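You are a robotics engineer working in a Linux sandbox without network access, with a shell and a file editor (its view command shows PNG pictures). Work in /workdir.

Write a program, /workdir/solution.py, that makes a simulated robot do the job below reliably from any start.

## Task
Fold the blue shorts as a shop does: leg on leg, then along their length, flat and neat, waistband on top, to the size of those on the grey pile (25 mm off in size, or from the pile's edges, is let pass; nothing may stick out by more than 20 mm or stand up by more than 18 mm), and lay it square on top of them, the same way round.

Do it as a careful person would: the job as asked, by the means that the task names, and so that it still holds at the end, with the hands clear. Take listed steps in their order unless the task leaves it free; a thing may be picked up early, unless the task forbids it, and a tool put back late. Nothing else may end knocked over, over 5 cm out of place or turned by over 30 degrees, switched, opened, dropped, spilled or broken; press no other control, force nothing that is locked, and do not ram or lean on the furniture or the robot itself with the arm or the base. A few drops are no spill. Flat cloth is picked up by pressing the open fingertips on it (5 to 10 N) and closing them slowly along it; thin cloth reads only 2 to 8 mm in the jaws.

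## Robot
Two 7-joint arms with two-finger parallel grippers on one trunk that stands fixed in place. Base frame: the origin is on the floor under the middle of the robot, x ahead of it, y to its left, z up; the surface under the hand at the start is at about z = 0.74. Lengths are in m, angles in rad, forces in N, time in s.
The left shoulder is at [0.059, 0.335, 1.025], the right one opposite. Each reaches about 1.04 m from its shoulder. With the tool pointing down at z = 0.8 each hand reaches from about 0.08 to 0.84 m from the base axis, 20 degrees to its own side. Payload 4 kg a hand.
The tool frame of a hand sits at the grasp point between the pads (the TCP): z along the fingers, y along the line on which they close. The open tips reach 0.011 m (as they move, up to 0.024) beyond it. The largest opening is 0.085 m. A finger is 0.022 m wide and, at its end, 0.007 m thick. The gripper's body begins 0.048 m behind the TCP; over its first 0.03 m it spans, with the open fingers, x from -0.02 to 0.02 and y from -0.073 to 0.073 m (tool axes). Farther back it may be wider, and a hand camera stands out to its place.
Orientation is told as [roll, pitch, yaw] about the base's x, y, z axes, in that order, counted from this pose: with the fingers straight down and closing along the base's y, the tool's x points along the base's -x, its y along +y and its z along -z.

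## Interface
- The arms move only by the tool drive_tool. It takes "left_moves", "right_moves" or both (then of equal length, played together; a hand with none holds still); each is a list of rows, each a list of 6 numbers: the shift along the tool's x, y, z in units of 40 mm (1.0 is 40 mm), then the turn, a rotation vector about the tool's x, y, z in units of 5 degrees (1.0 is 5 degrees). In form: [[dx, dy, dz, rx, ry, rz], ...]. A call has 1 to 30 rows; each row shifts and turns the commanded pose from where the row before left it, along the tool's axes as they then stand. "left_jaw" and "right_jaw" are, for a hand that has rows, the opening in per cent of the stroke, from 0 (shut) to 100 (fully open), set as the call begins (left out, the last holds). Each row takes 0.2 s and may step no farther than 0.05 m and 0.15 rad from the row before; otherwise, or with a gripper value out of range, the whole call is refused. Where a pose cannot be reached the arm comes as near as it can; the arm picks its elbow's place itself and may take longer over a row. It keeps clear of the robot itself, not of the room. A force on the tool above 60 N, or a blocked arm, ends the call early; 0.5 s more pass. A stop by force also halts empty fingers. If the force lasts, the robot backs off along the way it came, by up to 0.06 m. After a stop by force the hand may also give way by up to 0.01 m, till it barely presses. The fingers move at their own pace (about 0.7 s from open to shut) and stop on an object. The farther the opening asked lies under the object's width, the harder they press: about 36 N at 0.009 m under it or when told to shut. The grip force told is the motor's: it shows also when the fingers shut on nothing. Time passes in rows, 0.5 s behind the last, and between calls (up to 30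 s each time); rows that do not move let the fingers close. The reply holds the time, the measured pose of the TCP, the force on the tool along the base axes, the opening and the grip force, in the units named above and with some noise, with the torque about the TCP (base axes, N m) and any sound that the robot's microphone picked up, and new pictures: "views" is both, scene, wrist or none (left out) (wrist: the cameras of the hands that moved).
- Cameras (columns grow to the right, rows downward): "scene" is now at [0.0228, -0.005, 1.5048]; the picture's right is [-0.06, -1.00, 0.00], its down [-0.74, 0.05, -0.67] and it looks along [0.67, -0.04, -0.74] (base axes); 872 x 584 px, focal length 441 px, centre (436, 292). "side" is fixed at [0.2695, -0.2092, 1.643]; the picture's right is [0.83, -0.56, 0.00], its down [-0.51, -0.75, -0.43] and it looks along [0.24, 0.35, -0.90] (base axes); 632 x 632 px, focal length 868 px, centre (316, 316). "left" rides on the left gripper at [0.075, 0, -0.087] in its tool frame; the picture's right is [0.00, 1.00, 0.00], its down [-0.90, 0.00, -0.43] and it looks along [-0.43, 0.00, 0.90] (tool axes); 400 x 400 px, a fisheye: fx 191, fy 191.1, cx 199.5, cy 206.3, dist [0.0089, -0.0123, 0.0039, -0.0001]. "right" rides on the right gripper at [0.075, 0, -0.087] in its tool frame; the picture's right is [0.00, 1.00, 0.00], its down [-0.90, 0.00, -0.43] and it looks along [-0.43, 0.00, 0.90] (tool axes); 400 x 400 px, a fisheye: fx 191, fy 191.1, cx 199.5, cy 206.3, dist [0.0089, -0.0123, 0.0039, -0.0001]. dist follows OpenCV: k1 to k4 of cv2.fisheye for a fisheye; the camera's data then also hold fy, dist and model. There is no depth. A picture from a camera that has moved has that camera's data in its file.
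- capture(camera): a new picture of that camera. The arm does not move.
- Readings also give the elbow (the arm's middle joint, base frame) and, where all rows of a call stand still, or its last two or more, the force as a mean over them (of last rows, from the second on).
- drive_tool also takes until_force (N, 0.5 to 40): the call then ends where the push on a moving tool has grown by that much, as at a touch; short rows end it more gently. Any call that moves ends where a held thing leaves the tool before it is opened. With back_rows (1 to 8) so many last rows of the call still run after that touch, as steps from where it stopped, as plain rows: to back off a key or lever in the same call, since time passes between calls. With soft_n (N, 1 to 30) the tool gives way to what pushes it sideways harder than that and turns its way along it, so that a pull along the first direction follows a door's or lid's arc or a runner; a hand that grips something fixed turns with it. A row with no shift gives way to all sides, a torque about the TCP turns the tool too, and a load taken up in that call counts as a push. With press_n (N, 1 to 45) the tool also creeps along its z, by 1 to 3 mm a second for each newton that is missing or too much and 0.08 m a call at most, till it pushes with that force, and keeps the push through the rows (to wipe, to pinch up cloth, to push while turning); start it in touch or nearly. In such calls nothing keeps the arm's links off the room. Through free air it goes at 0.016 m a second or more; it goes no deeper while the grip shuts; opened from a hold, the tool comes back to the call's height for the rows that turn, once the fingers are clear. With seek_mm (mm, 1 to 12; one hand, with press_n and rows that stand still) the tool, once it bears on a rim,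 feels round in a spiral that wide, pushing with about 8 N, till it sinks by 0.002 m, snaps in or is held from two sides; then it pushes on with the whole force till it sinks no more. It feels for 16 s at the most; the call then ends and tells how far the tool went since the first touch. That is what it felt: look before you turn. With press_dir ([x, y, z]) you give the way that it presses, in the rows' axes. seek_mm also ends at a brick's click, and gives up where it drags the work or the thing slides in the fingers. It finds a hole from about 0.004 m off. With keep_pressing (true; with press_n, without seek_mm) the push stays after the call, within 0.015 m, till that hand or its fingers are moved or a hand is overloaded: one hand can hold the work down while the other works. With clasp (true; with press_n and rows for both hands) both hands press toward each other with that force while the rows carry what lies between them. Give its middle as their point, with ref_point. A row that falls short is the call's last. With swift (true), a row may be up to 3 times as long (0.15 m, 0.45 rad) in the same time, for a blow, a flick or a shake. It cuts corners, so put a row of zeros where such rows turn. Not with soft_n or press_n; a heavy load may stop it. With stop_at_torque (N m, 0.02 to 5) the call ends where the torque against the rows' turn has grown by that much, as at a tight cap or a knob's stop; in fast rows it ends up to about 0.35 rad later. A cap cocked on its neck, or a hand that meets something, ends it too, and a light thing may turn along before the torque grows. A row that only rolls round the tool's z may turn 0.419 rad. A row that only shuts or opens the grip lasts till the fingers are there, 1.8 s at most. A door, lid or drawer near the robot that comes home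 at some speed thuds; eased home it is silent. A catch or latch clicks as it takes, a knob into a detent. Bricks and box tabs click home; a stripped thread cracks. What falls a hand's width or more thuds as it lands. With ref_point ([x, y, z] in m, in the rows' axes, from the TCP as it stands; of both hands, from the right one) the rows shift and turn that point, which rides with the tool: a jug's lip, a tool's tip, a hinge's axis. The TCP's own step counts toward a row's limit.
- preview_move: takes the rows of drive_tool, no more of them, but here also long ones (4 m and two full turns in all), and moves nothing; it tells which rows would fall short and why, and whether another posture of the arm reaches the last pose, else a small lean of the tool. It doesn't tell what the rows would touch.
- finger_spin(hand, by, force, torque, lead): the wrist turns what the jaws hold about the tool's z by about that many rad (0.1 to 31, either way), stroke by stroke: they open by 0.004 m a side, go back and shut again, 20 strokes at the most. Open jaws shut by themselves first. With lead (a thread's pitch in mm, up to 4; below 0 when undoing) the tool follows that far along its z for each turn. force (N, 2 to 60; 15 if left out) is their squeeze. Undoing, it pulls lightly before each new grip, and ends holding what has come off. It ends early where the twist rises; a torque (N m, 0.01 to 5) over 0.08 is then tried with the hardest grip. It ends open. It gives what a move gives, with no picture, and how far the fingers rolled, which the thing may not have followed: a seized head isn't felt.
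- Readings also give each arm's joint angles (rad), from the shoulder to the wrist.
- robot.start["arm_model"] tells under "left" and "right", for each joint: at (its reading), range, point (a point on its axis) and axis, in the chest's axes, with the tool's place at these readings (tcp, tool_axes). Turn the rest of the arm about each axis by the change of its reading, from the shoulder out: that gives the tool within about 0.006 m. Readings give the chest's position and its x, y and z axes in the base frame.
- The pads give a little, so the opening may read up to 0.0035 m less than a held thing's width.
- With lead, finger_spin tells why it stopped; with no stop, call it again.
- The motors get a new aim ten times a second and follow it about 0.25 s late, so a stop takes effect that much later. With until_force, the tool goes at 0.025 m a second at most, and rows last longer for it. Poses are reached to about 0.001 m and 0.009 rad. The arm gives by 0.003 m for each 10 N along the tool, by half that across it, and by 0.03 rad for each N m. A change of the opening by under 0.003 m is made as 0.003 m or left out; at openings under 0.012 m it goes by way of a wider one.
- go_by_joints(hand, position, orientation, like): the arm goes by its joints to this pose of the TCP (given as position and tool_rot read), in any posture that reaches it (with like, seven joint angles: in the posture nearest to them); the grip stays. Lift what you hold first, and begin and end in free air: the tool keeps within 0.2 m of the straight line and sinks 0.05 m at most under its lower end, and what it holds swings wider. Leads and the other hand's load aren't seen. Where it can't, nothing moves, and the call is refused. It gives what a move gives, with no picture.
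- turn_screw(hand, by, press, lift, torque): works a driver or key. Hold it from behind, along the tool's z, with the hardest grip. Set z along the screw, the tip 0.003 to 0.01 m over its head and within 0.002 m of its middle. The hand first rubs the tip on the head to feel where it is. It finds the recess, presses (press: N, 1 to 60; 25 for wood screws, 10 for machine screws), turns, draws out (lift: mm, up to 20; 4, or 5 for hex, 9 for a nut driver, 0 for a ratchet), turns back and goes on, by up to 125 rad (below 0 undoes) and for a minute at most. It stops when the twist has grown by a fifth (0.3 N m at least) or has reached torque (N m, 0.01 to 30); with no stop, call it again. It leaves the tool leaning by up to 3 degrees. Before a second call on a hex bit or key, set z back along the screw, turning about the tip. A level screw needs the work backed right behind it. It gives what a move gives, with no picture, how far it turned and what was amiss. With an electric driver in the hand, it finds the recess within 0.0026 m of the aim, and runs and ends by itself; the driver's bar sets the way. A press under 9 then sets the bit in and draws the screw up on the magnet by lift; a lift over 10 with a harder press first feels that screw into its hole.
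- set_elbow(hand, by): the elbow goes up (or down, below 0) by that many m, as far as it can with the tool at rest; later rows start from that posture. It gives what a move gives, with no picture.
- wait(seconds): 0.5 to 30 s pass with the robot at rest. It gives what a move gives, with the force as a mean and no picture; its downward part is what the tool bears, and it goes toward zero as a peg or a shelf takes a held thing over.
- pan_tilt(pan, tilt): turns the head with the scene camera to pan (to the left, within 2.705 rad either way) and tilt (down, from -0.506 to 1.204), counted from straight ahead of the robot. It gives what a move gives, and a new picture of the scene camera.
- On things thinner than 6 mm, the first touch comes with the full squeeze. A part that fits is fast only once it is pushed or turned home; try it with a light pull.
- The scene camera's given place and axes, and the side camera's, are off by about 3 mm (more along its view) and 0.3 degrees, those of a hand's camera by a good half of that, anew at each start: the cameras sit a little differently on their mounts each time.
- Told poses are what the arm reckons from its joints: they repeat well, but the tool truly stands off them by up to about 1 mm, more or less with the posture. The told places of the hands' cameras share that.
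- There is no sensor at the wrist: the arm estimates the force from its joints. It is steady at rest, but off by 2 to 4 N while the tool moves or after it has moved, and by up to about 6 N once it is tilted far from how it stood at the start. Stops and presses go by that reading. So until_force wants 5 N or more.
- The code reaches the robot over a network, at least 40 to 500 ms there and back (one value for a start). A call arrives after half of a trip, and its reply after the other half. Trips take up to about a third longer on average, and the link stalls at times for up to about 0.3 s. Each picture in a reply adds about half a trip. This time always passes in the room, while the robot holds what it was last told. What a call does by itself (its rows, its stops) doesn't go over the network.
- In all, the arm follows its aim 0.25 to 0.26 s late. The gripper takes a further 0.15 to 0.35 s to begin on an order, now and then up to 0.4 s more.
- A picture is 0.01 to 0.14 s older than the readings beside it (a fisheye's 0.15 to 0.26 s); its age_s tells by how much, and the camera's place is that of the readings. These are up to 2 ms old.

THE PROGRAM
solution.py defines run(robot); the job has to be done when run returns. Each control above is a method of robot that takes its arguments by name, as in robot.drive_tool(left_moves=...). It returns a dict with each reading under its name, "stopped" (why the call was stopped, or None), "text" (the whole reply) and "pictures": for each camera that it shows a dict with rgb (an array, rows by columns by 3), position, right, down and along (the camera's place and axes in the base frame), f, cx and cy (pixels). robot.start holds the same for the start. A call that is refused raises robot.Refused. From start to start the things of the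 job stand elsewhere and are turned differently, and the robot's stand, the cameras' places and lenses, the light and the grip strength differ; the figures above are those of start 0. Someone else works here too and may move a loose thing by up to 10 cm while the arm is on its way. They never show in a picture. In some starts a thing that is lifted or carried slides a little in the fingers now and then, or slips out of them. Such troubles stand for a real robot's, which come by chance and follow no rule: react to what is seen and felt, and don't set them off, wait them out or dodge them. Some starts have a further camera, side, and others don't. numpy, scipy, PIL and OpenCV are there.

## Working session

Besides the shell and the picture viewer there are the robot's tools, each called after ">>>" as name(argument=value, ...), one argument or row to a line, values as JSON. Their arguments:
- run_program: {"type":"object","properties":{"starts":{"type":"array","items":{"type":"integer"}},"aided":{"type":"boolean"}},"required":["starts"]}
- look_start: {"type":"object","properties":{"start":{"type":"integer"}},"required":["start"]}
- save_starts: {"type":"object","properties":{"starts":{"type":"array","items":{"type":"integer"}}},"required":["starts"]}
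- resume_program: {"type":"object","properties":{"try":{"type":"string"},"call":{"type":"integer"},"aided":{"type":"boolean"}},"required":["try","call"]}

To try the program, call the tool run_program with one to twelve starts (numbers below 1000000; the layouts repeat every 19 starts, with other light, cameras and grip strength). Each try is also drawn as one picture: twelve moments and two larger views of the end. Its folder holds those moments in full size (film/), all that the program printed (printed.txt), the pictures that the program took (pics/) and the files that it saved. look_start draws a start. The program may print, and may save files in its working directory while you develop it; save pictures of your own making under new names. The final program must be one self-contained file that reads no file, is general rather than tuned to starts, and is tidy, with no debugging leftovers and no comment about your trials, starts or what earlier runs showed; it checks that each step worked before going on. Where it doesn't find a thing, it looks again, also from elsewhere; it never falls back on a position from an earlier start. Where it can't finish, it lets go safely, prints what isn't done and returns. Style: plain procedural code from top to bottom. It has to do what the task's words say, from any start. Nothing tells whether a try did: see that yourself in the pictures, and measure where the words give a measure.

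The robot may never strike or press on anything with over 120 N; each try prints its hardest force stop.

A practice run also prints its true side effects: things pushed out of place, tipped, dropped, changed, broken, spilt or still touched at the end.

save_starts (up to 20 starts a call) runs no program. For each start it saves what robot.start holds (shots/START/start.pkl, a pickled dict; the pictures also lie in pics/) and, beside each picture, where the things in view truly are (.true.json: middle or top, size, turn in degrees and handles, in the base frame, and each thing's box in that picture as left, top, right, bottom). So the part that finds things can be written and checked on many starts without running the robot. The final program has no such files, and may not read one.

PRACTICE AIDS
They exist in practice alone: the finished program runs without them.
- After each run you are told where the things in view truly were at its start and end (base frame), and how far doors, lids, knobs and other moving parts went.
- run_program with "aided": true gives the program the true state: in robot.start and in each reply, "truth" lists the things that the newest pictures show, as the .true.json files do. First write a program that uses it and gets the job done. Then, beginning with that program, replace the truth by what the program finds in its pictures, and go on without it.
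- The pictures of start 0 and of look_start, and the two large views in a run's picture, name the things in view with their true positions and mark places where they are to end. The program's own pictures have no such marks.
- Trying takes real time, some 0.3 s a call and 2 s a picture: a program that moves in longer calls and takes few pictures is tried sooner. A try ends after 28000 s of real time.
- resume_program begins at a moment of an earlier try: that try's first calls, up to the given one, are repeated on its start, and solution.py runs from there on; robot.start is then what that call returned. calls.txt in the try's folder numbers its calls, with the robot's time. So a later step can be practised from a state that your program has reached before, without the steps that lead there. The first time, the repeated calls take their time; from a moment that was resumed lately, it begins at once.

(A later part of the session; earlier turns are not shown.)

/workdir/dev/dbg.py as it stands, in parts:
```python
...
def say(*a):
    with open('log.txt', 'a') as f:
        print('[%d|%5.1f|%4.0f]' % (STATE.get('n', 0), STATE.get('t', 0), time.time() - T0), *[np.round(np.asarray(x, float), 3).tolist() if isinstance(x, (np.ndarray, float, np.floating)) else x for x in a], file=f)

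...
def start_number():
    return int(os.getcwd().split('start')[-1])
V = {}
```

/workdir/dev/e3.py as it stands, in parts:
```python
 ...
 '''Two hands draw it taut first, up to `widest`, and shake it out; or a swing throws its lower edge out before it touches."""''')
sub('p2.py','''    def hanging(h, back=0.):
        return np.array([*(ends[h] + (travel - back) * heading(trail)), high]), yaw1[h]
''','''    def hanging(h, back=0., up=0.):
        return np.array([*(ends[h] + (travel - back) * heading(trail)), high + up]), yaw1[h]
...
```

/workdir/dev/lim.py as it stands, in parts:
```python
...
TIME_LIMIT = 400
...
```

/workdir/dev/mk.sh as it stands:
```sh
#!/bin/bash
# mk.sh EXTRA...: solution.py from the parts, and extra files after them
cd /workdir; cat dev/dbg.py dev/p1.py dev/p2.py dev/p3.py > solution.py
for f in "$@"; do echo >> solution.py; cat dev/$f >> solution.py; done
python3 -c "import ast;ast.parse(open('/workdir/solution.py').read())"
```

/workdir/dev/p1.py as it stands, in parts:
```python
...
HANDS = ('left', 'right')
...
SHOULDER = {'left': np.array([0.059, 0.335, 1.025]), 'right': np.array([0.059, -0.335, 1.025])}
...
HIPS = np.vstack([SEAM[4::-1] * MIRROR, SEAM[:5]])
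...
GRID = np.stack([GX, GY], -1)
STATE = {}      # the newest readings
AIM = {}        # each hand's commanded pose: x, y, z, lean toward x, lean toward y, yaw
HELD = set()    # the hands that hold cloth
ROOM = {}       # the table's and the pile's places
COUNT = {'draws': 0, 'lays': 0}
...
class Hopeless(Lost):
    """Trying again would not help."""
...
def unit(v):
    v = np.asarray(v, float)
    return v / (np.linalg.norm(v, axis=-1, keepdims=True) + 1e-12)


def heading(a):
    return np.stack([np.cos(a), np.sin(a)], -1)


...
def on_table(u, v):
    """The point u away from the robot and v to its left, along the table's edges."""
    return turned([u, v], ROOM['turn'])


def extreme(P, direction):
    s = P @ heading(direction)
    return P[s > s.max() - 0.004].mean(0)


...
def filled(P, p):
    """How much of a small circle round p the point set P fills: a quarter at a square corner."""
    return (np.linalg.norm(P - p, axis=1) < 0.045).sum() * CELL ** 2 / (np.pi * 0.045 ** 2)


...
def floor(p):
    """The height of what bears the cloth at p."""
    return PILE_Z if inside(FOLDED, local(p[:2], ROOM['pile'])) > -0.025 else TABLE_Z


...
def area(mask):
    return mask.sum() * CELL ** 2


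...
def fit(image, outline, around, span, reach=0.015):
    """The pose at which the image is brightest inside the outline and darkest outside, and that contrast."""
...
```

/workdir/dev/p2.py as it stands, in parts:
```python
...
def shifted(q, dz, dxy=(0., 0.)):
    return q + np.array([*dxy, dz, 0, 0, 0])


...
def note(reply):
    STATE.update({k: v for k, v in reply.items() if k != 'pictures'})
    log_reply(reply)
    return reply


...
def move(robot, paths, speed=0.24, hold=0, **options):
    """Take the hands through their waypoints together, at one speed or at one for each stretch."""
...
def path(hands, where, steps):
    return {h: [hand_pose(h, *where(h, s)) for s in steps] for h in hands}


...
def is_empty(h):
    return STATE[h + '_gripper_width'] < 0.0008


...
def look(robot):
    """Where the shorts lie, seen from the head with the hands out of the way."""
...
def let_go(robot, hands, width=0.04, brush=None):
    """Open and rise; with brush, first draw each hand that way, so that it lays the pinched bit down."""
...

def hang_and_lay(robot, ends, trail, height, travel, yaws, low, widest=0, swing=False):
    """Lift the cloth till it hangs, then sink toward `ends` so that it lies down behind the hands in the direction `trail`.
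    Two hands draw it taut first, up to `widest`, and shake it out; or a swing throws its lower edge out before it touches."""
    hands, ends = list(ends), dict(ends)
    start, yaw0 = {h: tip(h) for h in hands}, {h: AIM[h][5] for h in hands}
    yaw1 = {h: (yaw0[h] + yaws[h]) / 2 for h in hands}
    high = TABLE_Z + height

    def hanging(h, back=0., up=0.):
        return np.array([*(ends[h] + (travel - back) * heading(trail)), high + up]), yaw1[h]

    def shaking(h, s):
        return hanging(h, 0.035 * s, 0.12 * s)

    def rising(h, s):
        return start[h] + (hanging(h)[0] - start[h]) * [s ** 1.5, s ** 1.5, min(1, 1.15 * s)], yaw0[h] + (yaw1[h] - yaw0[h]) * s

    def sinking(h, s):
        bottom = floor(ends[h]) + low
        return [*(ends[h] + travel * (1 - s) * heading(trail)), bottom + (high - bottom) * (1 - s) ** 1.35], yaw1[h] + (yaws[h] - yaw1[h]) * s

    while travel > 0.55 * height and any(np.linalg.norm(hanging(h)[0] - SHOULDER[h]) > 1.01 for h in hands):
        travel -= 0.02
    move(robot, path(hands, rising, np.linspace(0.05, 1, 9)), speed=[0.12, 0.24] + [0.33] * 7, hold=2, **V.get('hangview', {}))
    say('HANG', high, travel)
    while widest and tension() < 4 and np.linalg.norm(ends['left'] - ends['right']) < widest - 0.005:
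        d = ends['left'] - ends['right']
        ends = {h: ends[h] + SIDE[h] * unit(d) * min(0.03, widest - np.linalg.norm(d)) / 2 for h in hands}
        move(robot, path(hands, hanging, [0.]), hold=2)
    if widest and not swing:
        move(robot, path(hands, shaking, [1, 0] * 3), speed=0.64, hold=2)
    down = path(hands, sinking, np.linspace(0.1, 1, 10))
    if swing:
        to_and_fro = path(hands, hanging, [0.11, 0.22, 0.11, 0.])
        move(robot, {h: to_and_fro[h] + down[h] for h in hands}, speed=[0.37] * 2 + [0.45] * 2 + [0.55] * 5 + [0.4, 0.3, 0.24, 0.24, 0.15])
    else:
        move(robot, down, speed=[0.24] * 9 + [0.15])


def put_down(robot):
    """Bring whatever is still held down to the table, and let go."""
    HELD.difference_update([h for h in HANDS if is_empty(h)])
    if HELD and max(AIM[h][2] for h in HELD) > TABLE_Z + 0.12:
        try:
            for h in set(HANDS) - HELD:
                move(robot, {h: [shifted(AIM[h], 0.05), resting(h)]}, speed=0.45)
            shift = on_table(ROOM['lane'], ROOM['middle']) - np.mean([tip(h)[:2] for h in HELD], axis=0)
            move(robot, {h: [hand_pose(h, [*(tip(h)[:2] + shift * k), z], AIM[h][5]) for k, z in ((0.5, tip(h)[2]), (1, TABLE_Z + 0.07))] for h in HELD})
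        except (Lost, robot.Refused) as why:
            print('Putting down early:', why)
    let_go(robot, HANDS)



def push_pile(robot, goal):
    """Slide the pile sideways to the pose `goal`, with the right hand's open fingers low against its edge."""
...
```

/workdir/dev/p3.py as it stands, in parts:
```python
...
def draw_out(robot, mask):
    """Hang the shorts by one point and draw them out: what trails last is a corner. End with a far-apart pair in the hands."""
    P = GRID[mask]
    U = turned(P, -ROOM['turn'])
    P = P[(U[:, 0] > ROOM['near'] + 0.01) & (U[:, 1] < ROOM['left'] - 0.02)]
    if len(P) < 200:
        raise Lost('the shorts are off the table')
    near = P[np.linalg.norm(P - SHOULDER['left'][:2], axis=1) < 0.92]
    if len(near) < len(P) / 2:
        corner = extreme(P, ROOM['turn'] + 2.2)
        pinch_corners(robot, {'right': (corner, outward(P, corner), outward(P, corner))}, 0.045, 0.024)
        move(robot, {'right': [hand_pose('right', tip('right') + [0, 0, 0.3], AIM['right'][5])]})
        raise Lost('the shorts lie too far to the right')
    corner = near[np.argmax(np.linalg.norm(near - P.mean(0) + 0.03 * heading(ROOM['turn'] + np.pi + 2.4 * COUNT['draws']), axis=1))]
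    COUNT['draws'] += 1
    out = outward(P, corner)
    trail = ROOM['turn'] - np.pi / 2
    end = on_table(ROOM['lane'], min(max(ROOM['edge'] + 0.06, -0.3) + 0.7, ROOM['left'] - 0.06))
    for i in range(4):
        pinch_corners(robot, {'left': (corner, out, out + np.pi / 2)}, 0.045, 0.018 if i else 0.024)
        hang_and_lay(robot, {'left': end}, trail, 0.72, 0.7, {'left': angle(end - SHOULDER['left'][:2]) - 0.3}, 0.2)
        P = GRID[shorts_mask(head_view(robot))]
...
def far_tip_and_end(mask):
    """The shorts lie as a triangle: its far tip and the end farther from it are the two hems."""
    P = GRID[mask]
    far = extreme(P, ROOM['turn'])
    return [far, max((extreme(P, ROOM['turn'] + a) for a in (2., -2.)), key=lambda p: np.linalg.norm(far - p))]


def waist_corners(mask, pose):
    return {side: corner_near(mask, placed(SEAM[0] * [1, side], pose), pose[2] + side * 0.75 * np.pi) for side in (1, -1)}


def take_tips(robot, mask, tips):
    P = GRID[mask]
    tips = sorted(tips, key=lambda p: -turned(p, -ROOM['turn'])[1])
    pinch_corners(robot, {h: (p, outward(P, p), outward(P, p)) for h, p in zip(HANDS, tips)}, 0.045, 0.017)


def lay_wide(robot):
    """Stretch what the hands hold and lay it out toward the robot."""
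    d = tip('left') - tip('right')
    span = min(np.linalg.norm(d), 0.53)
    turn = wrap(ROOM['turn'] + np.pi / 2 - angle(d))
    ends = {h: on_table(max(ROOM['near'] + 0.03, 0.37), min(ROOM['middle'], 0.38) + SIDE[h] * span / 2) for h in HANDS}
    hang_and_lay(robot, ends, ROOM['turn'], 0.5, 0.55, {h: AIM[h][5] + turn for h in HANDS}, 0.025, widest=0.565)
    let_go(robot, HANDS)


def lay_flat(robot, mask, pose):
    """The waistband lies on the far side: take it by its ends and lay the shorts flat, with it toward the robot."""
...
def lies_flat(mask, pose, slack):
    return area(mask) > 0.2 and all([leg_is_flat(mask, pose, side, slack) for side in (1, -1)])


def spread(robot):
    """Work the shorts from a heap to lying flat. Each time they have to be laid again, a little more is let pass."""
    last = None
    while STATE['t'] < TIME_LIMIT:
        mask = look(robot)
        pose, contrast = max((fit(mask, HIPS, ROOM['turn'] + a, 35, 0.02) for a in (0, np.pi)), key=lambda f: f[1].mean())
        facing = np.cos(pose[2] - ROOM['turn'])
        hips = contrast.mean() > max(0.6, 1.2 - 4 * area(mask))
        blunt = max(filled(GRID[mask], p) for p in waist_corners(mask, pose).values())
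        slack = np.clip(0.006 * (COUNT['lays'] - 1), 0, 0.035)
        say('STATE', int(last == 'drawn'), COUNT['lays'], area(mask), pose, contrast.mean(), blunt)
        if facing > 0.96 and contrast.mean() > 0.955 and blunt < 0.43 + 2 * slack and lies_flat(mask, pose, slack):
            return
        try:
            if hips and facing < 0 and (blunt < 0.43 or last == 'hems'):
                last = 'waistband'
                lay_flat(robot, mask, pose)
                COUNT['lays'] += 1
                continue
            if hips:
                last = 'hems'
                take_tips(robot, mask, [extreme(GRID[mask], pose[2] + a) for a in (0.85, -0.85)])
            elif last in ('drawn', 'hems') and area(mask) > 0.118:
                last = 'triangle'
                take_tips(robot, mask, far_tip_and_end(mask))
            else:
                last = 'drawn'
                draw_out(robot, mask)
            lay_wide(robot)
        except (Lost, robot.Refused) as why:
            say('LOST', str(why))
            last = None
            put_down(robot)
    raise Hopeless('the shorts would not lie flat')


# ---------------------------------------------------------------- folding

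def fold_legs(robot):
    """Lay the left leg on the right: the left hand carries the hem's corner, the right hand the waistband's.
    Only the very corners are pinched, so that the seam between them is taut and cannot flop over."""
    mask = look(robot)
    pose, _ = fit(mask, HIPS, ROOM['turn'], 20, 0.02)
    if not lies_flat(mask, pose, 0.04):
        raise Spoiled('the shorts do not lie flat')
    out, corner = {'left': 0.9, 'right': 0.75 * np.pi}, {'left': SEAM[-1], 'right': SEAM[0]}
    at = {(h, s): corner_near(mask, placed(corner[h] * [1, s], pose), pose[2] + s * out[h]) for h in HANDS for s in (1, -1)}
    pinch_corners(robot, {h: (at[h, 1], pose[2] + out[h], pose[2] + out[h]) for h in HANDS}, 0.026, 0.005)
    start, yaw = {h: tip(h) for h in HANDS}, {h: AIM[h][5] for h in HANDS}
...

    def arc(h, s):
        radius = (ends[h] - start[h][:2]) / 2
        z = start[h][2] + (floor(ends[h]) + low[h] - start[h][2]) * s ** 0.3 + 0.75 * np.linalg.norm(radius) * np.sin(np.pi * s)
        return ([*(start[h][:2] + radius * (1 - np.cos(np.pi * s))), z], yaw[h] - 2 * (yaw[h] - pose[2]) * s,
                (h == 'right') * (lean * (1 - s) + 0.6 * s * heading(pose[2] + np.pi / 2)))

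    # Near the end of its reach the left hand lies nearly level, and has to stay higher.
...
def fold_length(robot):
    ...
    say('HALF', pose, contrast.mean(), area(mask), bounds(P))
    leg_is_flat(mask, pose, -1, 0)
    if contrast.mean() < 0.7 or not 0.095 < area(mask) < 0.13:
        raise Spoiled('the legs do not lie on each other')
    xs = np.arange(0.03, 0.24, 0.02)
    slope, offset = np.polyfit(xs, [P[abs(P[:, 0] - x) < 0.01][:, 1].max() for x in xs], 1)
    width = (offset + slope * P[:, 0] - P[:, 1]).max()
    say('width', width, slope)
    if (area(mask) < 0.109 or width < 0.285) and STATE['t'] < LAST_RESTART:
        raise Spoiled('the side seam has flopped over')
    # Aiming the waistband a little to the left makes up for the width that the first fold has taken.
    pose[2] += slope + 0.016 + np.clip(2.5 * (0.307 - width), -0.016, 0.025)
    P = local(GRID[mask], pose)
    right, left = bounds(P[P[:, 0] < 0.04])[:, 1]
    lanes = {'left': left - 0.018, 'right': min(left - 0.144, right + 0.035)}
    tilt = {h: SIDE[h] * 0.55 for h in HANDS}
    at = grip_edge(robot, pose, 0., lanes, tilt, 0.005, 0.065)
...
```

```bash
cd /workdir/dev; for i in 1 2 3; do cp p$i.py old7_p$i.py; done; cat ed.py; cat > e7.py <<'E'
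import re
def edit(f, pairs):
    s = open(f).read()
    for a, b in pairs:
        assert s.count(a) == 1, (f, s.count(a), a)
        s = s.replace(a, b)
    open(f, 'w').write(s)

edit('p2.py', [
('''def hang_and_lay(robot, ends, trail, height, travel, yaws, low, widest=0, swing=False):
    """Lift the cloth till it hangs, then sink toward `ends` so that it lies down behind the hands in the direction `trail`.
    Two hands draw it taut first, up to `widest`, and shake it out; or a swing throws its lower edge out before it touches."""
''', '''def shake_out(robot):
    """Flick what hangs from both hands up and down. Arms at full stretch cannot follow a flick, so they are drawn in for it."""
    hung = dict(AIM)
    drawn_in = {h: shifted(q, 0., on_table(-0.15, 0.)) for h, q in hung.items()}
    move(robot, {h: [q] for h, q in drawn_in.items()})
    for _ in range(3):
        move(robot, {h: [shifted(q, 0.12), q] for h, q in drawn_in.items()}, speed=0.62)
    move(robot, {h: [q] for h, q in hung.items()}, hold=3)


def hang_and_lay(robot, ends, trail, height, travel, yaws, low, widest=0, shake=False, swing=False):
    """Lift the cloth till it hangs, then sink toward `ends` so that it lies down behind the hands in the direction `trail`.
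    Two hands draw it taut first, up to `widest`. A swing throws its lower edge out before it touches."""
'''),
('''    def hanging(h, back=0., up=0.):
        return np.array([*(ends[h] + (travel - back) * heading(trail)), high + up]), yaw1[h]

    def shaking(h, s):
        return hanging(h, 0.035 * s, 0.12 * s)
''', '''    def hanging(h, back=0.):
        return np.array([*(ends[h] + (travel - back) * heading(trail)), high]), yaw1[h]
'''),
('''> 1.01 for h in hands):
        travel -= 0.02''', '''> 1.012 for h in hands):
        travel -= 0.005'''),
('''    if widest and not swing:
        move(robot, path(hands, shaking, [1, 0] * 3), speed=0.64, hold=2)
''', '''    if shake:
        shake_out(robot)
'''),
('''    HELD.difference_update([h for h in HANDS if is_empty(h)])
    if HELD and max''', '''    note(robot.wait(seconds=1.))
    HELD.difference_update([h for h in HANDS if is_empty(h)])
    if HELD and max'''),
('''    let_go(robot, HANDS)



def push_pile''', '''    let_go(robot, HANDS)


def push_pile'''),
])

s = open('p3.py').read()
a, b = s.index('def spread(robot):'), s.index('# ---------------------------------------------------------------- folding')
s = s[:a] + '''def spread(robot):
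    """Work the shorts from a heap to lying flat. Each time they have to be laid again, a little more is let pass."""
    last, failures = None, 0
    while STATE['t'] < TIME_LIMIT and failures < 12:
        mask = look(robot)
        pose, contrast = max((fit(mask, HIPS, ROOM['turn'] + a, 35, 0.02) for a in (0, np.pi)), key=lambda f: f[1].mean())
        facing = np.cos(pose[2] - ROOM['turn'])
        hips = failures < 2 and contrast.mean() > max(0.6, 1.2 - 4 * area(mask))
        slack = np.clip(0.006 * (COUNT['lays'] - 1), 0, 0.035)
        tucked = max(filled(GRID[mask], p) for p in waist_corners(mask, pose).values()) > 0.43 + 2 * slack
        say('STATE', int(last == 'drawn'), COUNT['lays'], area(mask), pose, contrast.mean(), max(filled(GRID[mask], p) for p in waist_corners(mask, pose).values()))
        if facing > 0.96 and contrast.mean() > 0.955 and not tucked and lies_flat(mask, pose, slack):
            return
        try:
            if hips and facing < 0 and not tucked:
                last = 'waistband'
                lay_flat(robot, mask, pose)
                COUNT['lays'] += 1
            elif hips and last != 'shaken':
                last = 'shaken' if tucked and facing < 0 else 'hems'
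                take_tips(robot, mask, [extreme(GRID[mask], pose[2] + a) for a in (0.85, -0.85)])
                lay_wide(robot, shake=last == 'shaken')
                COUNT['lays'] += last == 'shaken'
            elif last in ('drawn', 'hems') and area(mask) > 0.118:
                last = 'triangle'
                take_tips(robot, mask, far_tip_and_end(mask))
                lay_wide(robot)
            else:
                last = 'drawn'
                draw_out(robot, mask)
                lay_wide(robot)
            failures = 0
        except (Lost, robot.Refused) as why:
            say('LOST', str(why))
            last, failures = None, failures + 1
            put_down(robot)
    raise Hopeless('the shorts would not lie flat')


''' + s[b:]
open('p3.py', 'w').write(s)
edit('p3.py', [
('''    near = P[np.linalg.norm(P - SHOULDER['left'][:2], axis=1) < 0.92]
    if len(near) < len(P) / 2:
''', '''    distance = np.linalg.norm(P - SHOULDER['left'][:2], axis=1)
    if np.median(distance) > 0.92 and P[:, 1].mean() < -0.1:
'''),
('''    corner = near[np.argmax(''', '''    near = P[distance < max(0.92, distance.min() + 0.02)]
    corner = near[np.argmax('''),
('def lay_wide(robot):', 'def lay_wide(robot, shake=False):'),
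('0.025, widest=0.565)', '0.025, widest=0.565, shake=shake)'),
('''    Only the very corners are pinched, so that the seam between them is taut and cannot flop over."""''',
 '''    Only the very corners are pinched, and the seam between them is kept taut all the way, or it would flop over."""'''),
('''    def arc(h, s):
        radius = (ends[h] - start[h][:2]) / 2
        z = start[h][2] + (floor(ends[h]) + low[h] - start[h][2]) * s ** 0.3 + 0.75 * np.linalg.norm(radius) * np.sin(np.pi * s)
        return ([*(start[h][:2] + radius * (1 - np.cos(np.pi * s))), z], yaw[h] - 2 * (yaw[h] - pose[2]) * s,
                (h == 'right') * (lean * (1 - s) + 0.6 * s * heading(pose[2] + np.pi / 2)))
''', '''    def bow(h, s):
        radius = (ends[h] - start[h][:2]) / 2
        z = start[h][2] + (floor(ends[h]) + low[h] - start[h][2]) * s ** 0.3 + 0.75 * np.linalg.norm(radius) * np.sin(np.pi * s)
        return np.array([*(start[h][:2] + radius * (1 - np.cos(np.pi * s))), z])

    def arc(h, s):
        p, spin = bow('right', s), yaw[h] - 2 * (yaw[h] - pose[2]) * s
        if h == 'left':
            return p + unit(bow(h, s) - p) * (seam + 0.006 * np.sin(np.pi * s)), spin
        return p, spin, lean * (1 - s) + 0.6 * s * heading(pose[2] + np.pi / 2)
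'''),
('(area(mask) < 0.109 or width < 0.285)', '(area(mask) < 0.1075 or width < 0.28)'),
])
E
python3 e7.py; cat dry0.py t_dry.py | head -150; cat lim.py
```

```text
def sub(f, a, b):
    f = '/workdir/dev/' + f
    s = open(f).read(); assert s.count(a) == 1, (f, a, s.count(a)); open(f, 'w').write(s.replace(a, b))
def between(f, a, b, new):
    f = '/workdir/dev/' + f
    s = open(f).read(); assert s.count(a) == 1, (a, s.count(a)); i = s.index(a); j = s.index(b, i)
    open(f, 'w').write(s[:i] + new + s[j:])

# ---- dry run: the arms go through the motions above the cloth, with made-up masks
def polymask(P):
    im = np.zeros(GX.shape, np.uint8)
    cv2.fillPoly(im, [np.round(np.stack([(GY[0, 0] - P[:, 1]) / CELL, (GX[0, 0] - P[:, 0]) / CELL], -1)).astype(np.int32)], 1)
    return im > 0
FLAT = np.vstack([SEAM, INSEAM, INSEAM[-2::-1] * MIRROR, SEAM[::-1] * MIRROR, SEAM[:1]])
DRY = {'mask': None}
_mask, _drive, _hang, _letgo, _legs, _length, _pile, _note = shorts_mask, drive, hang_and_lay, let_go, fold_legs, fold_length, lay_on_pile, note
shorts_mask = lambda c, z=0.746: _mask(robot_start['pictures']['scene'], 0.76) if DRY['mask'] is None else DRY['mask']
tension = lambda: 0
def note(r):
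    _note(r)
    for h in HANDS: STATE[h + '_gripper_width'] = 0.008
    return r
def drive(robot, poses, **options):
    options.pop('press_n', None)
    if options.get('views') in ('both', 'scene') : options.pop('views')
    lift = lambda q: np.array([q[0], q[1], max(q[2], FLOOR), *q[3:]])
    for h in poses:
        if np.linalg.norm(lift(AIM[h]) - AIM[h]) > 0: AIM[h] = lift(AIM[h])
    r = _drive(robot, {h: [lift(q) for q in qs] for h, qs in poses.items()}, **options)
    if STATE['short']: say('SHORT', *[(h, np.round(qs[-1], 3).tolist()) for h, qs in poses.items()])
    for h, qs in poses.items():
        if not STATE['short'] and not r['stopped']: AIM[h] = qs[-1].copy()
    return r
def hang_and_lay(robot, ends, trail, length, *a, **k):
    _hang(robot, ends, trail, length, *a, **k)
    mid = np.mean([tip(h)[:2] for h in ends], 0)
    if len(ends) == 1:
        q = mid + heading(trail) * 0.58; e = np.array([.05, 0])
        DRY['mask'] = polymask(np.array([mid, (mid + q) / 2 + e, q, (mid + q) / 2 - e]))
    else:
        wide = 'swing' not in k
        DRY['pose'] = np.array([*(mid + on_table(0.41 if wide else -0.024, 0)), ROOM['turn'] + np.pi * wide])
        DRY['mask'] = polymask(placed(FLAT, DRY['pose']))
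def fold_legs(robot):
    _legs(robot); DRY['mask'] = polymask(placed(HALF, DRY['pose']))
def fold_length(robot):
    _length(robot); DRY['mask'] = polymask(placed(FOLDED, np.array([*placed([0.42, -0.155], DRY['pose']), DRY['pose'][2]])))
_push = push_pile
def push_pile(robot, goal):
    on = DRY.get('on'); _push(robot, goal); DRY['pile'] = goal
    if on: DRY['mask'] = polymask(placed(FOLDED, goal))
def lay_on_pile(robot):
    _pile(robot); DRY['on'] = 1; DRY['mask'] = polymask(placed(FOLDED, ROOM['pile']))
_run = run
def run(robot):
    global robot_start
    robot_start = robot.start
    _run(robot)
FLOOR = 0.
import sys, os; sys.path.insert(0, '/workdir/dev')
from fake import *
from multiprocessing import Pool
piles = {0:(.49,-.463,-97),1:(.601,-.548,-71),2:(.115,-.87,-135),3:(.586,-.747,-105),4:(.409,-.483,-91),5:(.597,-.554,-82),6:(.504,-.535,-70),7:(.455,-.498,-98),8:(.564,-.405,-100),9:(.588,-.185,-79),10:(.711,-.601,-96),11:(.648,-.611,-98),12:(.638,-.619,-107),13:(.643,-.095,-84),14:(.689,-.47,-66),15:(.646,-.5,-66),16:(.646,-.542,-101),17:(.475,-.107,-112),18:(.618,-.442,-90)}
def one(s):
    m = loadsol()
    d = '/tmp/fake/x_start%d' % s; os.makedirs(d, exist_ok=True); os.chdir(d)
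    if os.path.exists('log.txt'): os.remove('log.txt')
    x, y, a = piles[s]
    rb = Fake(s, dict(name='folded grey shorts', centre=[x, y, .764], yaw=a))
    m.find_pile = lambda c: (m.DRY.get('pile', np.array([x + .01, y, np.radians(a + 90)])), .2)
    try: m.run(rb)
    except Exception as e:
        import traceback; return '%d CRASH %s' % (s, traceback.format_exc()[-700:])
    L = open('log.txt').read().split('\n')
    return '%d t=%.0f calls %d\n' % (s, rb.t, m.STATE['n']) + '\n'.join('    ' + l[:170] for l in L if any(k in l for k in ('NO ', 'drawn', 'hem', 'LOST', 'END', 'GOAL', 'CLOSE', 'PUSH', 'BACK')))
if __name__ == '__main__':
    for r in Pool(2).map(one, [int(a) for a in sys.argv[1:]] or range(19)): print(r)
# ---- practice only
TIME_LIMIT = 400
V['hangview'] = {'views': 'scene'}
def side_views(robot):
    pile = ROOM['pile']
    park(robot)
    Q = [hand_pose('left', [*placed([x, y], pile), z], pile[2], 1.45 * heading(pile[2] - np.pi / 2)) for x, y, z in ((-0.075, 0.36, 0.95), (-0.075, 0.3, 0.835), (-0.16, 0.3, 0.835))]
    say('SIDE', *Q)
    move(robot, {'left': Q[:2]}, speed=0.4, hold=1, views='wrist', left_jaw=100)
    move(robot, {'left': Q[2:]}, hold=1, views='wrist')
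    move(robot, {'left': [shifted(Q[2], 0.15)]})
    park(robot)
_inspect = inspect
def inspect(robot):
    try: _inspect(robot)
    finally: attempt(side_views, robot)
```

```bash
cd /workdir; cat > dev/x7.py <<'E'
# ---- practice only
TIME_LIMIT, LAST_RESTART = 480, 330
V.pop('hangview', None)
_wide = lay_wide
def lay_wide(robot, shake=False):
    first = not V.get('wide'); V['wide'] = 1
    shake = shake or (first and (start_number() in (100, 103, 105, 108) or start_number() < 19))
    if shake: say('SHAKE')
    _wide(robot, shake)
E
dev/mk.sh dry0.py x7.py; cd dev; time python3 t_dry.py 0 3 9 10 13 17 14 2>&1 | cut -c1-150; grep -h -A7 SHAKE /tmp/fake/x_start13/log.txt | cut -c1-250; grep -c SHORT /tmp/fake/x_start*/log.txt
```

```text
The shorts lie folded on the pile.
The shorts lie folded on the pile.
The shorts lie folded on the pile.
The shorts lie folded on the pile.
The shorts lie folded on the pile.
The shorts lie folded on the pile.
The shorts lie folded on the pile.
0 t=146 calls 81
    [46| 79.0|   1] hem -0.303 0.018 [0.824, -0.21, 0.773, 0.733, -0.522, 0.66]
    [58|100.7|   2] drawn 0.0 0.013
    [65|116.2|   2] GOAL [0.5, -0.463, -0.122] 0.19
3 t=178 calls 93
    [46| 79.2|   2] hem -0.304 0.032 [0.824, -0.261, 0.783, 0.875, -0.682, 0.671]
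    [58|100.9|   2] drawn 0.0 0.018
    [65|116.6|   2] PUSH [0.596, -0.747, -0.262] [0.586, -0.561, 0.368]
    [69|128.4|   2] GOAL [0.586, -0.561, 0.368] 0.19
    [92|176.2|   3] BACK [-0.0, 0.0] -0.001 0.996 0.075 [0.272, 0.306]
9 t=149 calls 81
       CLOSE 0.120 {'l': [0.82, 0.64, 0.85], 'r': [0.38, 0.5, 0.85]} ('Lupper4', 'Rhand1', [0.62, -0.3, -0.72], [0.44, 0.53, -0.72])
       CLOSE 0.120 {'l': [0.82, 0.64, 0.77], 'r': [0.38, 0.5, 0.77]} ('Lupper4', 'Rhand1', [0.62, -0.3, -0.72], [0.44, 0.53, -0.72])
       CLOSE 0.133 {'l': [0.82, 0.64, 0.77], 'r': [0.38, 0.5, 0.77]} ('Lupper3', 'Rfore11', [0.62, -0.3, -0.72], [0.44, 0.53, -0.72])
       CLOSE 0.133 {'l': [0.82, 0.64, 0.77], 'r': [0.38, 0.5, 0.77]} ('Lupper3', 'Rfore11', [0.62, -0.3, -0.72], [0.44, 0.53, -0.72])
    [46| 80.2|   1] hem -0.305 0.018 [0.825, 0.037, 0.78, 0.391, -0.152, 0.474]
       CLOSE 0.111 {'l': [0.82, 0.04, 0.78], 'r': [0.39, 0.15, 0.78]} ('Lupper4', 'Rfore11', [0.41, 0.15, -0.9], [0.41, 0.53, -0.74])
    [58|102.3|   2] drawn 0.0 0.028
    [65|118.6|   2] GOAL [0.598, -0.185, 0.192] 0.19
10 t=179 calls 92
    [46| 81.4|   1] hem -0.303 0.048 [0.922, -0.169, 0.797, 1.01, -0.59, 0.44]
    [58|103.5|   2] drawn 0.0 0.023
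       CLOSE 0.096 {'l': [0.98, 0.15, 0.86], 'r': [0.98, -0.04, 0.85]} ('Lcam0', 'Rcam0', [0.86, -0.32, -0.4], [0.9, 0.33, -0.29])
    [65|121.2|   2] PUSH [0.721, -0.601, -0.105] [0.698, -0.451, 0.405]
    [69|132.4|   2] GOAL [0.698, -0.451, 0.405] 0.19
    [91|177.2|   3] BACK [-0.0, -0.0] -0.003 0.995 0.074 [0.271, 0.306]
13 t=150 calls 81
       CLOSE 0.125 {'l': [0.83, 0.63, 0.85], 'r': [0.38, 0.5, 0.85]} ('Lupper4', 'Rhand1', [0.64, -0.32, -0.7], [0.45, 0.53, -0.72])
       CLOSE 0.125 {'l': [0.83, 0.64, 0.77], 'r': [0.38, 0.5, 0.77]} ('Lupper4', 'Rhand1', [0.64, -0.32, -0.7], [0.45, 0.53, -0.72])
    [46| 81.4|   1] hem -0.304 0.018 [0.825, 0.029, 0.78, 0.39, -0.156, 0.464]
       CLOSE 0.113 {'l': [0.83, 0.03, 0.78], 'r': [0.39, 0.15, 0.78]} ('Lupper4', 'Rfore11', [0.42, 0.14, -0.9], [0.42, 0.53, -0.74])
    [58|103.5|   2] drawn 0.0 0.018
    [65|120.0|   2] GOAL [0.653, -0.095, 0.105] 0.19
17 t=150 calls 81
       CLOSE 0.125 {'l': [0.83, 0.63, 0.85], 'r': [0.38, 0.5, 0.85]} ('Lupper4', 'Rhand1', [0.64, -0.32, -0.7], [0.45, 0.53, -0.72])
       CLOSE 0.125 {'l': [0.83, 0.64, 0.77], 'r': [0.38, 0.5, 0.77]} ('Lupper4', 'Rhand1', [0.64, -0.32, -0.7], [0.45, 0.53, -0.72])
    [46| 81.0|   1] hem -0.304 0.018 [0.825, 0.029, 0.78, 0.39, -0.156, 0.464]
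       CLOSE 0.113 {'l': [0.83, 0.03, 0.78], 'r': [0.39, 0.15, 0.78]} ('Lupper4', 'Rfore11', [0.42, 0.14, -0.9], [0.42, 0.53, -0.74])
    [58|103.1|   2] drawn 0.0 0.018
    [65|119.4|   2] GOAL [0.485, -0.107, -0.384] 0.19
14 t=149 calls 81
    [46| 79.8|   1] hem -0.304 0.018 [0.866, -0.162, 0.772, 0.817, -0.504, 0.592]
    [58|102.1|   2] drawn 0.0 0.018
    [65|118.6|   2] GOAL [0.699, -0.47, 0.419] 0.19
[17| 28.1|   1] SHAKE
[18| 31.9|   1] PIC
[18| 31.9|   1]   drive 15 swift=True  ('l', [0.899, 0.637, 1.249, 1.101, 0.396, 0.551], [0, 0, 0], 0.004, [-1.2, -1.3, 0.0]) ('r', [0.899, 0.104, 1.244, 1.25, 0.653, 1.571], [0, 0, 0], 0.004, [-1.2, -1.3, 0.0])
[18| 31.9|   1] HANG 1.24 0.55
[19| 33.3|   1] PIC
[19| 33.3|   1]   drive 3   ('l', [0.899, 0.652, 1.249, 1.123, 0.424, 0.551], [0, 0, 0], 0.004, [-1.2, -1.3, 0.0]) ('r', [0.899, 0.089, 1.245, 1.232, 0.622, 1.571], [0, 0, 0], 0.004, [-1.2, -1.3, 0.0])
[20| 34.7|   1] PIC
[20| 34.7|   1]   drive 3   ('l', [0.899, 0.654, 1.249, 1.122, 0.427, 0.551], [0, 0, 0], 0.004, [-1.2, -1.3, 0.0]) ('r', [0.899, 0.087, 1.245, 1.206, 0.606, 1.571], [0, 0, 0], 0.004, [-1.2, -1.3, 0.0])
/tmp/fake/x_start0/log.txt:0
/tmp/fake/x_start1/log.txt:0
/tmp/fake/x_start10/log.txt:0
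/tmp/fake/x_start11/log.txt:0
/tmp/fake/x_start12/log.txt:0
/tmp/fake/x_start13/log.txt:0
/tmp/fake/x_start14/log.txt:0
/tmp/fake/x_start15/log.txt:0
/tmp/fake/x_start16/log.txt:0
/tmp/fake/x_start17/log.txt:0
/tmp/fake/x_start18/log.txt:0
/tmp/fake/x_start2/log.txt:0
/tmp/fake/x_start3/log.txt:0
/tmp/fake/x_start4/log.txt:0
/tmp/fake/x_start5/log.txt:0
/tmp/fake/x_start6/log.txt:0
/tmp/fake/x_start7/log.txt:0
/tmp/fake/x_start8/log.txt:0
/tmp/fake/x_start9/log.txt:0
real	0m10.087s
user	0m16.815s
sys	0m0.953s
```

```bash
cd /workdir; dev/mk.sh lim.py x7.py; grep -c "polymask" solution.py
```

```text
0
```

>>> run_program(
  starts=[96,99,100,101,103,104,105,106,107,108,110,112],
  aided=true,
)

```text
start 96: the program ran to its end; ended at 344 s after 146 calls; force stops 0; side effects: none; picture: runs/033_start96/film.png
truly, at the start (base frame, m): blue shorts middle [0.49, -0.052, 0.769], its own corners (two of the hem, then the upper outer ends) [[0.419, 0.011, 0.748], [0.407, -0.106, 0.741], [0.564, -0.074, 0.742], [0.463, 0.043, 0.745]], the middle of its top edge [0.569, 0.032, 0.742], 20% lying open; folded grey shorts middle [0.601, -0.548, 0.764], turned -71.0 degrees
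truly, at the end (base frame, m): blue shorts middle [0.594, -0.542, 0.782], its own corners (two of the hem, then the upper outer ends) [[0.706, -0.657, 0.771], [0.716, -0.683, 0.796], [0.757, -0.541, 0.777], [0.718, -0.534, 0.791]], the middle of its top edge [0.687, -0.38, 0.793], 30% lying open; folded grey shorts middle [0.601, -0.548, 0.764], turned -71.0 degrees; folded grey shorts middle [0.593, -0.55, 0.748], turned -73.0 degrees
The shorts lie folded on the pile.

start 99: the program ran to its end; ended at 364 s after 166 calls; force stops 0; side effects: none; picture: runs/033_start99/film.png
truly, at the start (base frame, m): blue shorts middle [0.48, -0.085, 0.769], its own corners (two of the hem, then the upper outer ends) [[0.454, 0.006, 0.748], [0.381, -0.085, 0.741], [0.53, -0.144, 0.742], [0.509, 0.009, 0.745]], the middle of its top edge [0.592, -0.058, 0.742], 20% lying open; folded grey shorts middle [0.409, -0.483, 0.764], turned -91.0 degrees; folded grey shorts middle [0.401, -0.494, 0.748], turned -94.0 degrees
truly, at the end (base frame, m): blue shorts middle [0.397, -0.456, 0.783], its own corners (two of the hem, then the upper outer ends) [[0.467, -0.601, 0.787], [0.479, -0.613, 0.785], [0.543, -0.485, 0.79], [0.511, -0.488, 0.799]], the middle of its top edge [0.516, -0.316, 0.798], 30% lying open; folded grey shorts middle [0.409, -0.483, 0.764], turned -91.0 degrees; folded grey shorts middle [0.401, -0.494, 0.748], turned -94.0 degrees
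The shorts lie folded on the pile.

start 100: the program ran to its end; ended at 271 s after 115 calls; force stops 0; side effects: none; picture: runs/033_start100/film.png
truly, at the start (base frame, m): blue shorts middle [0.638, -0.229, 0.769], its own corners (two of the hem, then the upper outer ends) [[0.554, -0.184, 0.748], [0.57, -0.3, 0.741], [0.715, -0.233, 0.742], [0.59, -0.142, 0.745]], the middle of its top edge [0.696, -0.129, 0.742], 20% lying open; folded grey shorts middle [0.597, -0.554, 0.764], turned -82.0 degrees; folded grey shorts middle [0.593, -0.562, 0.748], turned -84.0 degrees
truly, at the end (base frame, m): blue shorts middle [0.589, -0.532, 0.782], its own corners (two of the hem, then the upper outer ends) [[0.682, -0.678, 0.771], [0.686, -0.676, 0.784], [0.739, -0.557, 0.785], [0.709, -0.555, 0.796]], the middle of its top edge [0.7, -0.398, 0.796], 30% lying open; folded grey shorts middle [0.597, -0.554, 0.764], turned -82.0 degrees; folded grey shorts middle [0.593, -0.562, 0.748], turned -84.0 degrees
The shorts lie folded on the pile.

start 101: the program ran to its end; ended at 255 s after 102 calls; force stops 0; side effects: none; picture: runs/033_start101/film.png
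truly, at the start (base frame, m): blue shorts middle [0.411, -0.197, 0.769], its own corners (two of the hem, then the upper outer ends) [[0.36, -0.117, 0.748], [0.316, -0.226, 0.741], [0.476, -0.239, 0.742], [0.412, -0.098, 0.745]], the middle of its top edge [0.51, -0.139, 0.742], 20% lying open; folded grey shorts middle [0.504, -0.535, 0.764], turned -70.0 degrees; folded grey shorts middle [0.496, -0.536, 0.748], turned -73.0 degrees
truly, at the end (base frame, m): blue shorts middle [0.485, -0.525, 0.783], its own corners (two of the hem, then the upper outer ends) [[0.6, -0.645, 0.79], [0.61, -0.645, 0.78], [0.613, -0.514, 0.804], [0.637, -0.514, 0.786]], the middle of its top edge [0.559, -0.364, 0.792], 29% lying open; folded grey shorts middle [0.504, -0.535, 0.764], turned -70.0 degrees; folded grey shorts middle [0.496, -0.536, 0.748], turned -73.0 degrees
The shorts lie folded on the pile.

start 103: the program ran to its end; ended at 404 s after 182 calls; force stops 0; side effects: none; picture: runs/033_start103/film.png
truly, at the start (base frame, m): blue shorts middle [0.532, 0.148, 0.769], its own corners (two of the hem, then the upper outer ends) [[0.48, 0.227, 0.748], [0.437, 0.118, 0.741], [0.597, 0.107, 0.742], [0.531, 0.246, 0.745]], the middle of its top edge [0.63, 0.208, 0.742], 20% lying open
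truly, at the end (base frame, m): blue shorts middle [0.567, -0.385, 0.782], its own corners (two of the hem, then the upper outer ends) [[0.588, -0.562, 0.79], [0.595, -0.522, 0.773], [0.686, -0.442, 0.802], [0.708, -0.446, 0.776]], the middle of its top edge [0.716, -0.278, 0.797], 30% lying open; folded grey shorts middle [0.564, -0.405, 0.764], turned -100.0 degrees; folded grey shorts middle [0.559, -0.407, 0.748], turned -103.0 degrees
The shorts lie folded on the pile.

start 104: the program ran to its end; ended at 503 s after 221 calls; force stops 0; side effects: none; picture: runs/033_start104/film.png
truly, at the start (base frame, m): blue shorts middle [0.575, 0.184, 0.769], its own corners (two of the hem, then the upper outer ends) [[0.542, 0.274, 0.748], [0.476, 0.177, 0.741], [0.629, 0.13, 0.742], [0.597, 0.281, 0.745]], the middle of its top edge [0.684, 0.22, 0.742], 20% lying open; folded grey shorts middle [0.588, -0.185, 0.764], turned -79.0 degrees; folded grey shorts middle [0.585, -0.191, 0.748], turned -82.0 degrees
truly, at the end (base frame, m): blue shorts middle [0.577, -0.163, 0.784], its own corners (two of the hem, then the upper outer ends) [[0.673, -0.247, 0.774], [0.692, -0.297, 0.769], [0.731, -0.182, 0.789], [0.7, -0.166, 0.787]], the middle of its top edge [0.678, -0.018, 0.8], 30% lying open
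The shorts lie folded on the pile.

start 105: the program ran to its end; ended at 504 s after 225 calls; force stops 0; side effects: none; picture: runs/033_start105/film.png
truly, at the start (base frame, m): blue shorts middle [0.677, -0.214, 0.769], its own corners (two of the hem, then the upper outer ends) [[0.609, -0.148, 0.748], [0.591, -0.264, 0.741], [0.75, -0.239, 0.742], [0.655, -0.118, 0.745]], the middle of its top edge [0.76, -0.134, 0.742], 20% lying open
truly, at the end (base frame, m): blue shorts middle [0.734, 0.123, 0.745], its own corners (two of the hem, then the upper outer ends) [[0.949, 0.398, 0.742], [0.91, -0.138, 0.742], [0.506, -0.053, 0.753], [0.501, 0.294, 0.755]], the middle of its top edge [0.513, 0.122, 0.748], 90% lying open
Not done, from the step 'spread' on: the shorts would not lie flat.

start 106: the program ran to its end; ended at 509 s after 223 calls; force stops 0; side effects: none; picture: runs/033_start106/film.png
truly, at the start (base frame, m): blue shorts middle [0.554, -0.176, 0.769], its own corners (two of the hem, then the upper outer ends) [[0.484, -0.112, 0.748], [0.47, -0.229, 0.741], [0.628, -0.199, 0.742], [0.529, -0.081, 0.745]], the middle of its top edge [0.634, -0.093, 0.742], 20% lying open
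truly, at the end (base frame, m): blue shorts middle [0.635, 0.103, 0.744], its own corners (two of the hem, then the upper outer ends) [[0.866, -0.18, 0.743], [0.859, 0.401, 0.744], [0.404, 0.273, 0.751], [0.41, -0.079, 0.748]], the middle of its top edge [0.393, 0.097, 0.741], 93% lying open; folded grey shorts middle [0.648, -0.611, 0.764], turned -98.0 degrees; folded grey shorts middle [0.642, -0.614, 0.748], turned -101.0 degrees
Not done, from the step 'spread' on: the shorts would not lie flat.

start 107: the program ran to its end; ended at 334 s after 115 calls; force stops 0; side effects: none; picture: runs/033_start107/film.png
truly, at the start (base frame, m): blue shorts middle [0.649, -0.239, 0.769], its own corners (two of the hem, then the upper outer ends) [[0.574, -0.181, 0.748], [0.569, -0.298, 0.741], [0.724, -0.257, 0.742], [0.617, -0.146, 0.745]], the middle of its top edge [0.723, -0.151, 0.742], 20% lying open; folded grey shorts middle [0.638, -0.619, 0.764], turned -107.0 degrees; folded grey shorts middle [0.637, -0.618, 0.748], turned -110.0 degrees
truly, at the end (base frame, m): blue shorts middle [0.631, -0.604, 0.782], its own corners (two of the hem, then the upper outer ends) [[0.651, -0.78, 0.775], [0.637, -0.767, 0.776], [0.735, -0.673, 0.8], [0.761, -0.685, 0.785]], the middle of its top edge [0.79, -0.523, 0.79], 30% lying open; folded grey shorts middle [0.636, -0.618, 0.764], turned -106.0 degrees; folded grey shorts middle [0.635, -0.613, 0.748], turned -107.0 degrees
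The shorts lie folded on the pile.

start 108: the program ran to its end; ended at 281 s after 121 calls; force stops 0; side effects: none; picture: runs/033_start108/film.png
truly, at the start (base frame, m): blue shorts middle [0.589, 0.291, 0.769], its own corners (two of the hem, then the upper outer ends) [[0.551, 0.378, 0.748], [0.491, 0.278, 0.741], [0.646, 0.24, 0.742], [0.605, 0.389, 0.745]], the middle of its top edge [0.696, 0.334, 0.742], 20% lying open; folded grey shorts middle [0.643, -0.095, 0.764], turned -84.0 degrees; folded grey shorts middle [0.638, -0.106, 0.748], turned -87.0 degrees
truly, at the end (base frame, m): blue shorts middle [0.642, -0.055, 0.784], its own corners (two of the hem, then the upper outer ends) [[0.698, -0.238, 0.783], [0.774, -0.109, 0.775], [0.765, -0.094, 0.807], [0.797, -0.073, 0.786]], the middle of its top edge [0.739, 0.082, 0.796], 30% lying open
The shorts lie folded on the pile.

start 110: the program ran to its end; ended at 347 s after 148 calls; force stops 0; side effects: none; picture: runs/033_start110/film.png
truly, at the start (base frame, m): blue shorts middle [0.52, -0.005, 0.769], its own corners (two of the hem, then the upper outer ends) [[0.476, 0.079, 0.748], [0.423, -0.026, 0.741], [0.581, -0.052, 0.742], [0.529, 0.093, 0.745]], the middle of its top edge [0.624, 0.045, 0.742], 20% lying open
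truly, at the end (base frame, m): blue shorts middle [0.635, -0.491, 0.783], its own corners (two of the hem, then the upper outer ends) [[0.775, -0.61, 0.781], [0.78, -0.595, 0.808], [0.778, -0.475, 0.791], [0.752, -0.476, 0.804]], the middle of its top edge [0.701, -0.315, 0.792], 30% lying open; folded grey shorts middle [0.646, -0.5, 0.764], turned -66.0 degrees; folded grey shorts middle [0.635, -0.498, 0.748], turned -68.0 degrees
The shorts lie folded on the pile.

start 112: the program ran to its end; ended at 244 s after 93 calls; force stops 0; side effects: none; picture: runs/033_start112/film.png
truly, at the start (base frame, m): blue shorts middle [0.494, 0.295, 0.769], its own corners (two of the hem, then the upper outer ends) [[0.444, 0.376, 0.748], [0.398, 0.268, 0.741], [0.558, 0.252, 0.742], [0.497, 0.394, 0.745]], the middle of its top edge [0.594, 0.351, 0.742], 20% lying open; folded grey shorts middle [0.475, -0.107, 0.764], turned -112.0 degrees; folded grey shorts middle [0.477, -0.103, 0.748], turned -115.0 degrees
truly, at the end (base frame, m): blue shorts middle [0.469, -0.07, 0.782], its own corners (two of the hem, then the upper outer ends) [[0.432, -0.273, 0.784], [0.53, -0.214, 0.788], [0.566, -0.161, 0.8], [0.591, -0.166, 0.789]], the middle of its top edge [0.632, -0.004, 0.792], 32% lying open
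The shorts lie folded on the pile.
```

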